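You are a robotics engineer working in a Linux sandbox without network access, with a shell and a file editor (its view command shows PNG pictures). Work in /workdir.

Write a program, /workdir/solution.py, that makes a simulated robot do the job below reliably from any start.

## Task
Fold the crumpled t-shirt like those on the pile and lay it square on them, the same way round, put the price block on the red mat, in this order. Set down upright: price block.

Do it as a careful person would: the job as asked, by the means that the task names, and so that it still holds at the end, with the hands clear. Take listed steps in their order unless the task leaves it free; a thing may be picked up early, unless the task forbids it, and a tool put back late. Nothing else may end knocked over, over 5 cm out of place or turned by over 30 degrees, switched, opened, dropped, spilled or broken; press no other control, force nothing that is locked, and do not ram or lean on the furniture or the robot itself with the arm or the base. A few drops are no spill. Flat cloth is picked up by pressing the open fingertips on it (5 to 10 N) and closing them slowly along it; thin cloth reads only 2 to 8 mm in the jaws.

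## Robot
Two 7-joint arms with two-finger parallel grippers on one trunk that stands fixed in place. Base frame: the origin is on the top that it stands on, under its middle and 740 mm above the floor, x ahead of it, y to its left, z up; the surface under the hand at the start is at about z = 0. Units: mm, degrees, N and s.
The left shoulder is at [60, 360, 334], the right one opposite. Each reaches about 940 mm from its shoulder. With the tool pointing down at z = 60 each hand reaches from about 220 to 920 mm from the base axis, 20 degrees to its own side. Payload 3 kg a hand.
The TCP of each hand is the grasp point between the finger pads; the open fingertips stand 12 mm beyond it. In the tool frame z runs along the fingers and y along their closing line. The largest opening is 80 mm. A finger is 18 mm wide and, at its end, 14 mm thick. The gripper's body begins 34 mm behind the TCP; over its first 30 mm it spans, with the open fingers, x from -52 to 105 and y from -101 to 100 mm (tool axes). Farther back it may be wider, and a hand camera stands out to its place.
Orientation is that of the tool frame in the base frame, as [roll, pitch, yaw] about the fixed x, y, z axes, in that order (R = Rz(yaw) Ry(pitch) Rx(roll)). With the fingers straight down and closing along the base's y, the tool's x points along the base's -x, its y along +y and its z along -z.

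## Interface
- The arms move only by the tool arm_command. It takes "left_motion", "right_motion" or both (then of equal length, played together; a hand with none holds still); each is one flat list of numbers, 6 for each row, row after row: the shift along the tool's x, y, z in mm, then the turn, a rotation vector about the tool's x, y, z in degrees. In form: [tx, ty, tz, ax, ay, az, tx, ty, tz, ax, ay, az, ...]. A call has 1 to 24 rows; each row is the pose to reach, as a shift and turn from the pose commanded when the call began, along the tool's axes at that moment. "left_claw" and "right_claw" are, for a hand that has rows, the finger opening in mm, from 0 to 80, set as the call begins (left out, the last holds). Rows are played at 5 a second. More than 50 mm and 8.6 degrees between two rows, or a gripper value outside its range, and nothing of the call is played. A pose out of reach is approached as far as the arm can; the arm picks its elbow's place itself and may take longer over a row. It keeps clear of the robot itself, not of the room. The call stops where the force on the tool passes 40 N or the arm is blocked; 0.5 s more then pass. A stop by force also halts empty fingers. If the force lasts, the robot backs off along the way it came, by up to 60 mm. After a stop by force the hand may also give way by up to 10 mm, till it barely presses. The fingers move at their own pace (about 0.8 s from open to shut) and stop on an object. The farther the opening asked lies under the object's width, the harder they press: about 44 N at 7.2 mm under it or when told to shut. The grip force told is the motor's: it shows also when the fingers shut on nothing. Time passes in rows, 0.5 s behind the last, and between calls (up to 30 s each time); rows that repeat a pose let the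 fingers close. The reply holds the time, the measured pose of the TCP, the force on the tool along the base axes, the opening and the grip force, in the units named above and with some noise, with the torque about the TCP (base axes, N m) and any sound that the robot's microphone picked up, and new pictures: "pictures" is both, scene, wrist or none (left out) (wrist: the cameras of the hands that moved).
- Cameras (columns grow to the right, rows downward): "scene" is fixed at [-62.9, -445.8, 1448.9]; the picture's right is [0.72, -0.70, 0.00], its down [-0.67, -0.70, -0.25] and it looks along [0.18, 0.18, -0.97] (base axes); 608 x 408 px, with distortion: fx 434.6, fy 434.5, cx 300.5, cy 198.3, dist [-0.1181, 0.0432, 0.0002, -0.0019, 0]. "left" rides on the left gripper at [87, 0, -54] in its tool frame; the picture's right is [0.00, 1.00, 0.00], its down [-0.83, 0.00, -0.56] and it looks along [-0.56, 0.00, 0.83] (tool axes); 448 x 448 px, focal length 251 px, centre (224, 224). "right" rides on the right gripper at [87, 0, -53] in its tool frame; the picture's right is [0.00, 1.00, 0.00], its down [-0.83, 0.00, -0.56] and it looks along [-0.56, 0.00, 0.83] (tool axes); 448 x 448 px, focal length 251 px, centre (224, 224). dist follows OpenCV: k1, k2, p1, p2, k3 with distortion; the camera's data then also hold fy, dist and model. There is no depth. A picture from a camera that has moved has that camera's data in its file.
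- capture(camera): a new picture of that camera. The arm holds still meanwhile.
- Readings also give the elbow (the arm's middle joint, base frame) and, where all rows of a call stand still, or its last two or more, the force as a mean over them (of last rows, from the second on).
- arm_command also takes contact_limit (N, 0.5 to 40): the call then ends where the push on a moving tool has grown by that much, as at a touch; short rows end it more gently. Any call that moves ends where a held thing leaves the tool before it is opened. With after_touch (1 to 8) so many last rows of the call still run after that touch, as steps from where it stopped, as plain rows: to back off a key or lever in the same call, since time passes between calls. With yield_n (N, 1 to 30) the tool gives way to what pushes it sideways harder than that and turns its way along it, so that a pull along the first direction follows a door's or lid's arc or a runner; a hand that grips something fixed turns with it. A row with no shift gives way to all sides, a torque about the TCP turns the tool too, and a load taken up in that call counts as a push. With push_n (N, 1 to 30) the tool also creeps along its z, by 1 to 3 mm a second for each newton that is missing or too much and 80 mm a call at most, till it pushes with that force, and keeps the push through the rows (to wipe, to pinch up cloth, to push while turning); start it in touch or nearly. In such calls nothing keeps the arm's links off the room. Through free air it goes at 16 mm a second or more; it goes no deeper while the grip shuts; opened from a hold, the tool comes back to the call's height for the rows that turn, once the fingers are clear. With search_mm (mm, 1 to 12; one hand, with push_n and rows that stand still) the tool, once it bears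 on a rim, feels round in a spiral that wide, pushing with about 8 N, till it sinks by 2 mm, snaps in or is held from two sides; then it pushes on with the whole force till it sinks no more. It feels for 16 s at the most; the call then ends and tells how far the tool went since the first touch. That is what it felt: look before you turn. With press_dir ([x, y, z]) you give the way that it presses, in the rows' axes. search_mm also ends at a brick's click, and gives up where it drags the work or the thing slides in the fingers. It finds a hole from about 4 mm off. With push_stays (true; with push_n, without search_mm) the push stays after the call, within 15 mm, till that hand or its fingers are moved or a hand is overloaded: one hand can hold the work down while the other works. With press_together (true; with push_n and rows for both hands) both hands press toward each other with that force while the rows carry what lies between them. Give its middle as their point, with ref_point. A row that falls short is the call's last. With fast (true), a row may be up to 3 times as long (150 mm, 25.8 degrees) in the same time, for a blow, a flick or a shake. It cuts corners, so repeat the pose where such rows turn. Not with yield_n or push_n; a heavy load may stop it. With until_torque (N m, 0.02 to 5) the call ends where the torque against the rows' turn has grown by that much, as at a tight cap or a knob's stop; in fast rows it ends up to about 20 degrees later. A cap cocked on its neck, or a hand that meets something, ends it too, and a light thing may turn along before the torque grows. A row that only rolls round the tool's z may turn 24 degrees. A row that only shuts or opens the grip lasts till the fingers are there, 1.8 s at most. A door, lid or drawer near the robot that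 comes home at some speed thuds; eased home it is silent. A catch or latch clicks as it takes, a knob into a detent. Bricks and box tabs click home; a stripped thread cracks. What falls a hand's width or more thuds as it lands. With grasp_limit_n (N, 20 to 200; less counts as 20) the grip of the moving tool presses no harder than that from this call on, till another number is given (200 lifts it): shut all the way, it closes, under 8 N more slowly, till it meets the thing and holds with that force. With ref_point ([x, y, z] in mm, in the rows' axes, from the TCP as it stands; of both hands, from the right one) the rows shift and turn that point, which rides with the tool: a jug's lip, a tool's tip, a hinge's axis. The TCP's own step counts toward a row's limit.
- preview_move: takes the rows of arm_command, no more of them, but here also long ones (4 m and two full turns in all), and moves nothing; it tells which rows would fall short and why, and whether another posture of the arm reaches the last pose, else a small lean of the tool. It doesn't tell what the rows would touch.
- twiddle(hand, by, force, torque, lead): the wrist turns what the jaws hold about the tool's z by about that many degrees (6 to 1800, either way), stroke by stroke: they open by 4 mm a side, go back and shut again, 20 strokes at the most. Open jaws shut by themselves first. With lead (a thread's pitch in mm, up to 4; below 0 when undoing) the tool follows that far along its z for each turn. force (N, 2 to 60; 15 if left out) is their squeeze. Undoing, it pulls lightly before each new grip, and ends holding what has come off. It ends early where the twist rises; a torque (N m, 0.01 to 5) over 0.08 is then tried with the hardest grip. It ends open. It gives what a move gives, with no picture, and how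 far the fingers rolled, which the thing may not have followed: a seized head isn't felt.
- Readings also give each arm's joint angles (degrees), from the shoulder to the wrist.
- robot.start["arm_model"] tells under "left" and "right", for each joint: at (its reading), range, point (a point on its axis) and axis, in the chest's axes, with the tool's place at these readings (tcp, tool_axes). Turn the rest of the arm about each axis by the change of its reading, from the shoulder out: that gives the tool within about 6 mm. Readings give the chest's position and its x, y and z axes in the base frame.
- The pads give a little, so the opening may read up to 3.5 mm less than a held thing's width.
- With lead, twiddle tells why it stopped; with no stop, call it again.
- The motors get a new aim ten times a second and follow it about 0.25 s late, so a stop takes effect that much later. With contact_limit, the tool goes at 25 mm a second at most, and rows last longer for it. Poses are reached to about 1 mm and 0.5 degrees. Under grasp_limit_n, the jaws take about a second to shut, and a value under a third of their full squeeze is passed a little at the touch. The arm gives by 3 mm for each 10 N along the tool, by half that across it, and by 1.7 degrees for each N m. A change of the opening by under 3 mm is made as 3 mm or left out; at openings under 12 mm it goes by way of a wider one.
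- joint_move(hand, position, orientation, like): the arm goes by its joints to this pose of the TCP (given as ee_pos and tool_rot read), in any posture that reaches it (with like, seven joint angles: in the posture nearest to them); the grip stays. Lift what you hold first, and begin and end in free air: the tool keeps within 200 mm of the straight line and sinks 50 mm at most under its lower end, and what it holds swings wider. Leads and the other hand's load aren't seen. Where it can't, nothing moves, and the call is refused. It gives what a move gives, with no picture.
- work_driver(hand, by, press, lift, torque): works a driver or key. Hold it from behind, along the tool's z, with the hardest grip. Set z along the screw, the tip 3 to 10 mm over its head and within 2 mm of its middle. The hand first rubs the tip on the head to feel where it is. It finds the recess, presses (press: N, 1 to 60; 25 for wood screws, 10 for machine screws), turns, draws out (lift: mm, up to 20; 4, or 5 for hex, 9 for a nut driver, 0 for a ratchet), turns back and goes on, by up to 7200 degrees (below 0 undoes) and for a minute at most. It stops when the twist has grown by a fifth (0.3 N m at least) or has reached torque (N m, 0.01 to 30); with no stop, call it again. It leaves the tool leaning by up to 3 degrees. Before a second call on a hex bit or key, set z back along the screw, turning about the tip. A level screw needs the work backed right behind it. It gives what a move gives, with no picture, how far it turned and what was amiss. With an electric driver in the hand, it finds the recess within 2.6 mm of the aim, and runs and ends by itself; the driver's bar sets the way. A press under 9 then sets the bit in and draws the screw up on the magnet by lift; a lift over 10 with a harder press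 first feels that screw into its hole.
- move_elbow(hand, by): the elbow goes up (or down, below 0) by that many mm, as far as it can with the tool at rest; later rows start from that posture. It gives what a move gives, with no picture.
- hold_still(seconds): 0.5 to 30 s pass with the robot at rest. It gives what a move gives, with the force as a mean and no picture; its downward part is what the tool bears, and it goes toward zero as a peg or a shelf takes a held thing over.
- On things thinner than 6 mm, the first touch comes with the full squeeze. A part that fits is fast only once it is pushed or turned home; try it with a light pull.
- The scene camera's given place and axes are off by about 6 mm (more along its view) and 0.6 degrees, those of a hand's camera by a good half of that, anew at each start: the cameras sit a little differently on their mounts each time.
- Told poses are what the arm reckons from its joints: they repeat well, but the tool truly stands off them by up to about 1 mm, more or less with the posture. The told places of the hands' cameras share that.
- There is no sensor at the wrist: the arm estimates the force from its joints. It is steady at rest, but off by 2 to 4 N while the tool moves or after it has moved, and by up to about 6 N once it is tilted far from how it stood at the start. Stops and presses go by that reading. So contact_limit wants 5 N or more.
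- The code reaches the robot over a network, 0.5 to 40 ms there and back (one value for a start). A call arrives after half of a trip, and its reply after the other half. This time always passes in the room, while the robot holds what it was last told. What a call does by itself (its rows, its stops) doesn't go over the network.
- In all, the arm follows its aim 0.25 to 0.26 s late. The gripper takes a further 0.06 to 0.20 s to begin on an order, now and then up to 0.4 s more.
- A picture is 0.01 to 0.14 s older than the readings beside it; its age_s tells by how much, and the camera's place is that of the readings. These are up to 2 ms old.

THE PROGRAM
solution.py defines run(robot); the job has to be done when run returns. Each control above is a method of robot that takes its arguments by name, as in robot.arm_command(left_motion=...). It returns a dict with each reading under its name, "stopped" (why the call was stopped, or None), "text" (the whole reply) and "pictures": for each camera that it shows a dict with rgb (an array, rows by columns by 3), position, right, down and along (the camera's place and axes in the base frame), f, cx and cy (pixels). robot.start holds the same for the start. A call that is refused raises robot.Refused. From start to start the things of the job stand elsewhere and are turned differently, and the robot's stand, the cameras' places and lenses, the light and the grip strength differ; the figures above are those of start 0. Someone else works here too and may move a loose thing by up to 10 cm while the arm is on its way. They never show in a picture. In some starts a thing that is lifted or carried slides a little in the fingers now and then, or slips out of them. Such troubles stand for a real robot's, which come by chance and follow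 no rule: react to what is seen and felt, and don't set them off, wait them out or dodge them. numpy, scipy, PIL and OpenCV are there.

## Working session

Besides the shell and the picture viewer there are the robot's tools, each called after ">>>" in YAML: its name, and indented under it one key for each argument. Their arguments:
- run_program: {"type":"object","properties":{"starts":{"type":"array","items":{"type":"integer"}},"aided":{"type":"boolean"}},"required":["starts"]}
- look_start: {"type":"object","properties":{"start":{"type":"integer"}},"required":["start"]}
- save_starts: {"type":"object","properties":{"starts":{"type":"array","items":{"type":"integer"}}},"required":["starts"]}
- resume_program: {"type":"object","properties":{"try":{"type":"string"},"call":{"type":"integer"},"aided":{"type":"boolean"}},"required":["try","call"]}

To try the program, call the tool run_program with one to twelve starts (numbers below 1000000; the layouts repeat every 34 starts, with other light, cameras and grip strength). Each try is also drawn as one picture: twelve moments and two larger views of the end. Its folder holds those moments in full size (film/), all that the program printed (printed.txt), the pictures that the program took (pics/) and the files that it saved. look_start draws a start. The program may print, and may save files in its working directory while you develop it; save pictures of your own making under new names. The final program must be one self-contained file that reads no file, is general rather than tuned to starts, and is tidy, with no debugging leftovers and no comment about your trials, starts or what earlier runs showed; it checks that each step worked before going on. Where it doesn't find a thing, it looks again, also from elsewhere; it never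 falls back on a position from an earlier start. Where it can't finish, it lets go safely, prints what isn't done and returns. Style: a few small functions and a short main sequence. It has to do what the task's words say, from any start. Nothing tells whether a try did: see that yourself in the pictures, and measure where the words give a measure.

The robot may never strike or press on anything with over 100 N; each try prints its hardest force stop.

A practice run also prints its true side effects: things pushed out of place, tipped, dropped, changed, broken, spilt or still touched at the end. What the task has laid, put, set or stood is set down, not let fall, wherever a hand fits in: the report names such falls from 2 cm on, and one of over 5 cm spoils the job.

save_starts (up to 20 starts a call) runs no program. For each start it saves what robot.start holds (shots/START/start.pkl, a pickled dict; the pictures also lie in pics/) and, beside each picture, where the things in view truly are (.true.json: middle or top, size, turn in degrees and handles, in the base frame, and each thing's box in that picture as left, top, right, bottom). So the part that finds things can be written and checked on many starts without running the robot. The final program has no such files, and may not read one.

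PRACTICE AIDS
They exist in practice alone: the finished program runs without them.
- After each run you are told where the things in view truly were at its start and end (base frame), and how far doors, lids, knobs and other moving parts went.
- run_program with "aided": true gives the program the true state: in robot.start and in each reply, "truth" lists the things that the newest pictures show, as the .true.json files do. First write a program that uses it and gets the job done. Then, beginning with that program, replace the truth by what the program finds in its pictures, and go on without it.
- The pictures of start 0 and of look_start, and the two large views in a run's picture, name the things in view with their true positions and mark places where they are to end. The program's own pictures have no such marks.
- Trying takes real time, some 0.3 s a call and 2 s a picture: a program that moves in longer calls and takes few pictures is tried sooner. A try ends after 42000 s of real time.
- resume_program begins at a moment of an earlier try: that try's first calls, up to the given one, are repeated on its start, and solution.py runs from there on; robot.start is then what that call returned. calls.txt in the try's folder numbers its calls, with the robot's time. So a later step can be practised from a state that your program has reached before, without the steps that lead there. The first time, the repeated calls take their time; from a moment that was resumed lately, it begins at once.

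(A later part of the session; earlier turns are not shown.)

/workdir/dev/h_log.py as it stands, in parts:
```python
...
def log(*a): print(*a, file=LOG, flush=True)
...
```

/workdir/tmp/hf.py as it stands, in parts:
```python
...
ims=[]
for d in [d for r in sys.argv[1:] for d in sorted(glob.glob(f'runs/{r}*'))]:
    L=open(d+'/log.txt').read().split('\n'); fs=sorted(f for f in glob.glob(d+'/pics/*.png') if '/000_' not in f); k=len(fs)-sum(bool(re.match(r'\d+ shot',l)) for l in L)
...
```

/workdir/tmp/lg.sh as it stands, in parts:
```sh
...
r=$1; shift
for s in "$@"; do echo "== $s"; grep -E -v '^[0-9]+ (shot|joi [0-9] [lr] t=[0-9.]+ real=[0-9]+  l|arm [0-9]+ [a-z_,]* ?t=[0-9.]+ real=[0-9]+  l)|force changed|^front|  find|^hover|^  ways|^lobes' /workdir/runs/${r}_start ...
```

View /workdir/tmp/v.jpg

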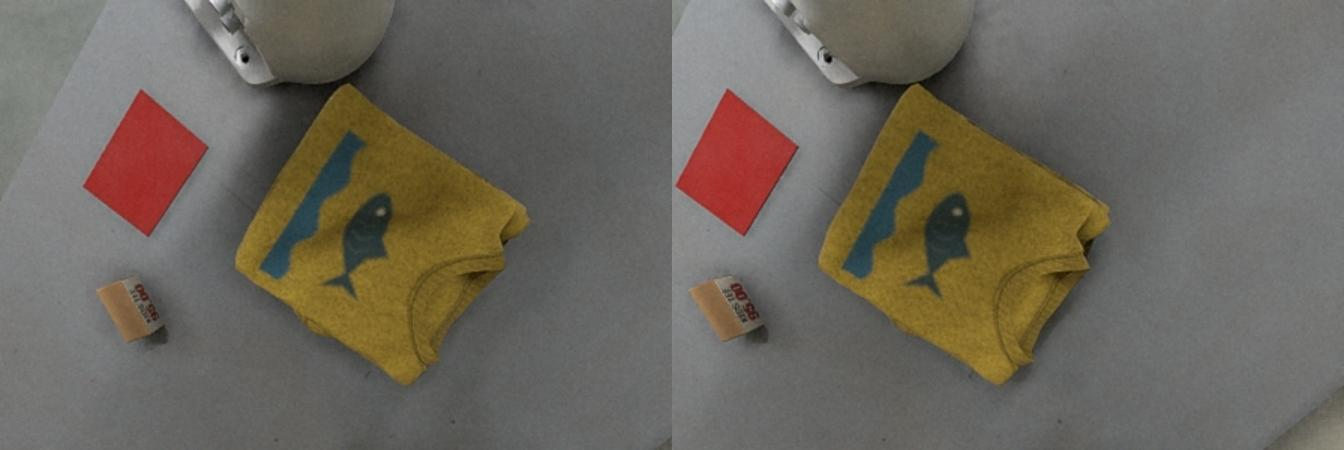

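>>> run_program:
  starts: [111,112,114,125,104,109,119,129,107,133,108,105]
  aided: true

```text
start 111: the program ran to its end; ended at 177 s after 87 calls; force stops 1, the hardest at 146 N; side effects: none; picture: runs/050_start111/film.png
truly, at the start (base frame, mm): yellow t-shirt middle [288.0, -385.0, 28.0], its own corners (two of the hem, then the upper outer ends) [[343.0, -421.0, 2.0], [342.0, -329.0, 2.0], [321.0, -294.0, 1.0], [306.0, -477.0, 1.0]], the middle of its top edge [199.0, -336.0, 2.0], 21% lying open; price block middle [453.0, 296.0, 17.0], turned 5.0 degrees; red mat top [425.0, 125.0, 3.0], turned 90.0 degrees
truly, at the end (base frame, mm): yellow t-shirt middle [306.0, 4.0, 18.0], its own corners (two of the hem, then the upper outer ends) [[88.0, -80.0, 39.0], [108.0, 129.0, 17.0], [400.0, 181.0, 11.0], [385.0, -86.0, 32.0]], the middle of its top edge [499.0, -18.0, 2.0], 70% lying open; price block middle [453.0, 296.0, 17.0], turned 5.0 degrees; red mat top [425.0, 125.0, 3.0], turned 90.0 degrees
Stopped, because an arm did not get there: stopped in row 4 (left hand): the force on the tool passed its limit at 146 N (the readings are from after the stop); the commanded pose is now the measured one. Not done: fold the shirt; lay it square on the pile; put the price block on the red mat.

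start 112: the program ran to its end; ended at 393 s after 198 calls; force stops 2, the hardest at 107 N; side effects: none; picture: runs/050_start112/film.png
truly, at the start (base frame, mm): yellow t-shirt middle [282.0, -309.0, 28.0], its own corners (two of the hem, then the upper outer ends) [[341.0, -338.0, 2.0], [328.0, -247.0, 2.0], [303.0, -215.0, 1.0], [310.0, -398.0, 1.0]], the middle of its top edge [188.0, -271.0, 2.0], 21% lying open; price block middle [416.0, 347.0, 17.0], turned -55.0 degrees; red mat top [425.0, 225.0, 3.0], turned 90.0 degrees
truly, at the end (base frame, mm): yellow t-shirt middle [245.0, 122.0, 53.0], its own corners (two of the hem, then the upper outer ends) [[135.0, 87.0, 50.0], [182.0, 185.0, 50.0], [220.0, 222.0, 53.0], [237.0, 43.0, 48.0]], the middle of its top edge [139.0, 132.0, 47.0], 29% lying open; price block middle [425.0, 226.0, 20.0], turned -90.0 degrees; red mat top [425.0, 225.0, 3.0], turned 90.0 degrees
Done.

start 114: the program ran to its end; ended at 387 s after 198 calls; force stops 1, the hardest at 93 N; side effects: none; picture: runs/050_start114/film.png
truly, at the start (base frame, mm): yellow t-shirt middle [315.0, -203.0, 28.0], its own corners (two of the hem, then the upper outer ends) [[366.0, -245.0, 2.0], [375.0, -153.0, 2.0], [358.0, -116.0, 1.0], [322.0, -296.0, 1.0]], the middle of its top edge [232.0, -144.0, 2.0], 20% lying open; price block middle [436.0, 358.0, 17.0], turned -60.0 degrees; red mat top [425.0, 225.0, 3.0], turned 90.0 degrees; folded yellow t-shirt middle [273.0, 151.0, 31.0], turned 83.0 degrees; folded yellow t-shirt middle [263.0, 155.0, 10.0], turned 80.0 degrees
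truly, at the end (base frame, mm): yellow t-shirt middle [257.0, 140.0, 52.0], its own corners (two of the hem, then the upper outer ends) [[162.0, 107.0, 50.0], [183.0, 179.0, 55.0], [221.0, 228.0, 50.0], [234.0, 75.0, 49.0]], the middle of its top edge [147.0, 115.0, 41.0], 30% lying open; price block middle [427.0, 240.0, 20.0], turned -90.0 degrees; red mat top [425.0, 225.0, 3.0], turned 90.0 degrees
Not done: the shirt lies on the pile, but not quite square.

start 125: the program ran to its end; ended at 404 s after 205 calls; force stops 1, the hardest at 87 N; side effects: none; picture: runs/050_start125/film.png
truly, at the start (base frame, mm): yellow t-shirt middle [302.0, -274.0, 28.0], its own corners (two of the hem, then the upper outer ends) [[367.0, -275.0, 2.0], [317.0, -199.0, 2.0], [280.0, -180.0, 1.0], [366.0, -342.0, 1.0]], the middle of its top edge [200.0, -281.0, 2.0], 21% lying open; price block middle [456.0, 343.0, 17.0], turned 89.0 degrees; red mat top [425.0, 225.0, 3.0], turned 90.0 degrees; folded yellow t-shirt middle [219.0, 135.0, 31.0], turned 70.0 degrees; folded yellow t-shirt middle [209.0, 132.0, 10.0], turned 67.0 degrees
truly, at the end (base frame, mm): yellow t-shirt middle [222.0, 118.0, 52.0], its own corners (two of the hem, then the upper outer ends) [[105.0, 100.0, 54.0], [154.0, 183.0, 53.0], [242.0, 149.0, 49.0], [207.0, 72.0, 50.0]], the middle of its top edge [122.0, 155.0, 47.0], 27% lying open; price block middle [424.0, 239.0, 20.0], turned 90.0 degrees; red mat top [425.0, 225.0, 3.0], turned 90.0 degrees
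Done.

start 104: the program ran to its end; ended at 433 s after 216 calls; force stops 0; side effects: none; picture: runs/050_start104/film.png
truly, at the start (base frame, mm): yellow t-shirt middle [143.0, 95.0, 28.0], its own corners (two of the hem, then the upper outer ends) [[208.0, 103.0, 2.0], [148.0, 172.0, 2.0], [109.0, 186.0, 1.0], [215.0, 36.0, 1.0]], the middle of its top edge [43.0, 75.0, 2.0], 21% lying open; price block middle [382.0, 768.0, 17.0], turned 27.0 degrees; red mat top [375.0, 575.0, 3.0], turned 90.0 degrees
truly, at the end (base frame, mm): yellow t-shirt middle [58.0, 565.0, 53.0], its own corners (two of the hem, then the upper outer ends) [[-24.0, 559.0, 51.0], [-8.0, 625.0, 51.0], [48.0, 685.0, 51.0], [7.0, 504.0, 54.0]], the middle of its top edge [-54.0, 575.0, 43.0], 30% lying open; price block middle [375.0, 573.0, 20.0], turned 90.0 degrees; red mat top [375.0, 575.0, 3.0], turned 90.0 degrees
Not done: the shirt lies on the pile, but not quite square.

start 109: the program ran to its end; ended at 398 s after 203 calls; force stops 0; side effects: none; picture: runs/050_start109/film.png
truly, at the start (base frame, mm): yellow t-shirt middle [161.0, 88.0, 28.0], its own corners (two of the hem, then the upper outer ends) [[226.0, 78.0, 2.0], [187.0, 161.0, 2.0], [154.0, 184.0, 1.0], [215.0, 12.0, 1.0]], the middle of its top edge [60.0, 97.0, 2.0], 20% lying open; price block middle [374.0, 684.0, 17.0], turned -89.0 degrees; red mat top [375.0, 575.0, 3.0], turned 90.0 degrees; folded yellow t-shirt middle [145.0, 568.0, 31.0], turned 72.0 degrees; folded yellow t-shirt middle [136.0, 566.0, 10.0], turned 70.0 degrees
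truly, at the end (base frame, mm): yellow t-shirt middle [140.0, 557.0, 51.0], its own corners (two of the hem, then the upper outer ends) [[47.0, 541.0, 50.0], [67.0, 624.0, 51.0], [93.0, 612.0, 49.0], [118.0, 560.0, 47.0]], the middle of its top edge [36.0, 575.0, 49.0], 32% lying open; price block middle [376.0, 574.0, 20.0], turned -90.0 degrees; red mat top [375.0, 575.0, 3.0], turned 90.0 degrees
Not done: the shirt lies on the pile, but not quite square.

start 119: the program ran to its end; ended at 365 s after 190 calls; force stops 0; side effects: none; picture: runs/050_start119/film.png
truly, at the start (base frame, mm): yellow t-shirt middle [267.0, 122.0, 28.0], its own corners (two of the hem, then the upper outer ends) [[332.0, 115.0, 2.0], [288.0, 196.0, 2.0], [253.0, 217.0, 1.0], [324.0, 48.0, 1.0]], the middle of its top edge [165.0, 124.0, 2.0], 20% lying open; price block middle [326.0, 787.0, 17.0], turned 147.0 degrees; red mat top [375.0, 575.0, 3.0], turned 90.0 degrees; folded yellow t-shirt middle [177.0, 593.0, 31.0], turned 58.0 degrees; folded yellow t-shirt middle [168.0, 590.0, 10.0], turned 55.0 degrees
truly, at the end (base frame, mm): yellow t-shirt middle [183.0, 601.0, 53.0], its own corners (two of the hem, then the upper outer ends) [[94.0, 634.0, 54.0], [137.0, 682.0, 51.0], [143.0, 676.0, 51.0], [140.0, 513.0, 62.0]], the middle of its top edge [84.0, 639.0, 56.0], 31% lying open; price block middle [375.0, 575.0, 20.0], turned 90.0 degrees; red mat top [375.0, 575.0, 3.0], turned 90.0 degrees
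Not done: the shirt lies on the pile, but not quite square.

start 129: the program ran to its end; ended at 335 s after 169 calls; force stops 1, the hardest at 68 N; side effects: none; picture: runs/050_start129/film.png
truly, at the start (base frame, mm): yellow t-shirt middle [168.0, 60.0, 28.0], its own corners (two of the hem, then the upper outer ends) [[224.0, 27.0, 2.0], [218.0, 119.0, 2.0], [195.0, 152.0, 1.0], [190.0, -31.0, 1.0]], the middle of its top edge [76.0, 104.0, 2.0], 21% lying open; price block middle [345.0, 818.0, 17.0], turned -127.0 degrees; red mat top [325.0, 575.0, 3.0], turned 90.0 degrees; folded yellow t-shirt middle [127.0, 640.0, 31.0], turned 101.0 degrees; folded yellow t-shirt middle [116.0, 628.0, 10.0], turned 99.0 degrees
truly, at the end (base frame, mm): yellow t-shirt middle [-162.0, 913.0, 13.0], its own corners (two of the hem, then the upper outer ends) [[-225.0, 842.0, 13.0], [-239.0, 907.0, 9.0], [-205.0, 992.0, 1.0], [-165.0, 826.0, 11.0]], the middle of its top edge [-270.0, 861.0, 12.0], 33% lying open; price block middle [345.0, 818.0, 17.0], turned -127.0 degrees; red mat top [325.0, 575.0, 3.0], turned 90.0 degrees
Stopped, because an arm did not get there: stopped in row 4 (left hand): the force on the tool passed its limit at 68 N (the readings are from after the stop); the commanded pose is now the measured one. Not done: lay it square on the pile; put the price block on the red mat.

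start 107: the program ran to its end; ended at 308 s after 166 calls; force stops 0; side effects: none; picture: runs/050_start107/film.png
truly, at the start (base frame, mm): yellow t-shirt middle [196.0, 23.0, 28.0], its own corners (two of the hem, then the upper outer ends) [[261.0, 25.0, 2.0], [208.0, 99.0, 2.0], [171.0, 116.0, 1.0], [262.0, -42.0, 1.0]], the middle of its top edge [94.0, 13.0, 2.0], 20% lying open; price block middle [390.0, 743.0, 17.0], turned -70.0 degrees; red mat top [375.0, 575.0, 3.0], turned 90.0 degrees; folded yellow t-shirt middle [158.0, 601.0, 31.0], turned 113.0 degrees; folded yellow t-shirt middle [150.0, 594.0, 10.0], turned 110.0 degrees
truly, at the end (base frame, mm): yellow t-shirt middle [174.0, 590.0, 51.0], its own corners (two of the hem, then the upper outer ends) [[96.0, 530.0, 50.0], [79.0, 624.0, 52.0], [121.0, 621.0, 57.0], [229.0, 529.0, 33.0]], the middle of its top edge [82.0, 538.0, 48.0], 29% lying open; price block middle [377.0, 575.0, 20.0], turned -89.0 degrees; red mat top [375.0, 575.0, 3.0], turned 90.0 degrees
Not done: the shirt lies on the pile, but not quite square.

start 133: the program ran to its end; ended at 374 s after 190 calls; force stops 0; side effects: shop shirt is still touched; picture: runs/050_start133/film.png
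truly, at the start (base frame, mm): yellow t-shirt middle [182.0, 112.0, 28.0], its own corners (two of the hem, then the upper outer ends) [[242.0, 85.0, 2.0], [225.0, 176.0, 2.0], [199.0, 207.0, 1.0], [215.0, 24.0, 1.0]], the middle of its top edge [86.0, 145.0, 2.0], 20% lying open; price block middle [352.0, 732.0, 17.0], turned -16.0 degrees; red mat top [375.0, 575.0, 3.0], turned 90.0 degrees; folded yellow t-shirt middle [68.0, 590.0, 31.0], turned 103.0 degrees
truly, at the end (base frame, mm): yellow t-shirt middle [57.0, 584.0, 50.0], its own corners (two of the hem, then the upper outer ends) [[1.0, 520.0, 52.0], [-16.0, 609.0, 49.0], [-17.0, 607.0, 53.0], [58.0, 524.0, 51.0]], the middle of its top edge [-32.0, 528.0, 30.0], 29% lying open; price block middle [376.0, 573.0, 20.0], turned -90.0 degrees; red mat top [375.0, 575.0, 3.0], turned 90.0 degrees
Done.

start 108: the program ran to its end; ended at 279 s after 153 calls; force stops 0; side effects: shop shirt is still touched; picture: runs/050_start108/film.png
truly, at the start (base frame, mm): yellow t-shirt middle [210.0, -62.0, 28.0], its own corners (two of the hem, then the upper outer ends) [[150.0, -35.0, 2.0], [165.0, -126.0, 2.0], [191.0, -157.0, 1.0], [179.0, 26.0, 1.0]], the middle of its top edge [305.0, -98.0, 2.0], 21% lying open; price block middle [93.0, -698.0, 17.0], turned -29.0 degrees; red mat top [25.0, -575.0, 3.0], turned -90.0 degrees; folded yellow t-shirt middle [248.0, -493.0, 31.0], turned -85.0 degrees; folded yellow t-shirt middle [253.0, -481.0, 10.0], turned -88.0 degrees
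truly, at the end (base frame, mm): yellow t-shirt middle [241.0, -485.0, 54.0], its own corners (two of the hem, then the upper outer ends) [[320.0, -442.0, 51.0], [315.0, -510.0, 50.0], [286.0, -567.0, 57.0], [252.0, -416.0, 52.0]], the middle of its top edge [352.0, -449.0, 43.0], 29% lying open; price block middle [24.0, -588.0, 20.0], turned -90.0 degrees; red mat top [25.0, -575.0, 3.0], turned -90.0 degrees
Done.

start 105: the program ran to its end; ended at 273 s after 142 calls; force stops 14, the hardest at 837 N; side effects: none; picture: runs/050_start105/film.png
truly, at the start (base frame, mm): yellow t-shirt middle [166.0, -113.0, 28.0], its own corners (two of the hem, then the upper outer ends) [[109.0, -80.0, 2.0], [114.0, -171.0, 2.0], [137.0, -206.0, 1.0], [145.0, -22.0, 1.0]], the middle of its top edge [256.0, -159.0, 2.0], 20% lying open; price block middle [132.0, -719.0, 17.0], turned -151.0 degrees; red mat top [25.0, -575.0, 3.0], turned -90.0 degrees; folded yellow t-shirt middle [318.0, -515.0, 31.0], turned -109.0 degrees
truly, at the end (base frame, mm): yellow t-shirt middle [438.0, -7.0, 12.0], its own corners (two of the hem, then the upper outer ends) [[235.0, 161.0, 7.0], [294.0, -129.0, 2.0], [576.0, -168.0, 9.0], [580.0, 153.0, 6.0]], the middle of its top edge [519.0, -48.0, 2.0], 62% lying open; price block middle [132.0, -719.0, 17.0], turned -151.0 degrees; red mat top [25.0, -575.0, 3.0], turned -90.0 degrees
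Stopped, because the step "lay flat" does not come out right. Not done: fold the shirt; lay it square on the pile; put the price block on the red mat.
```

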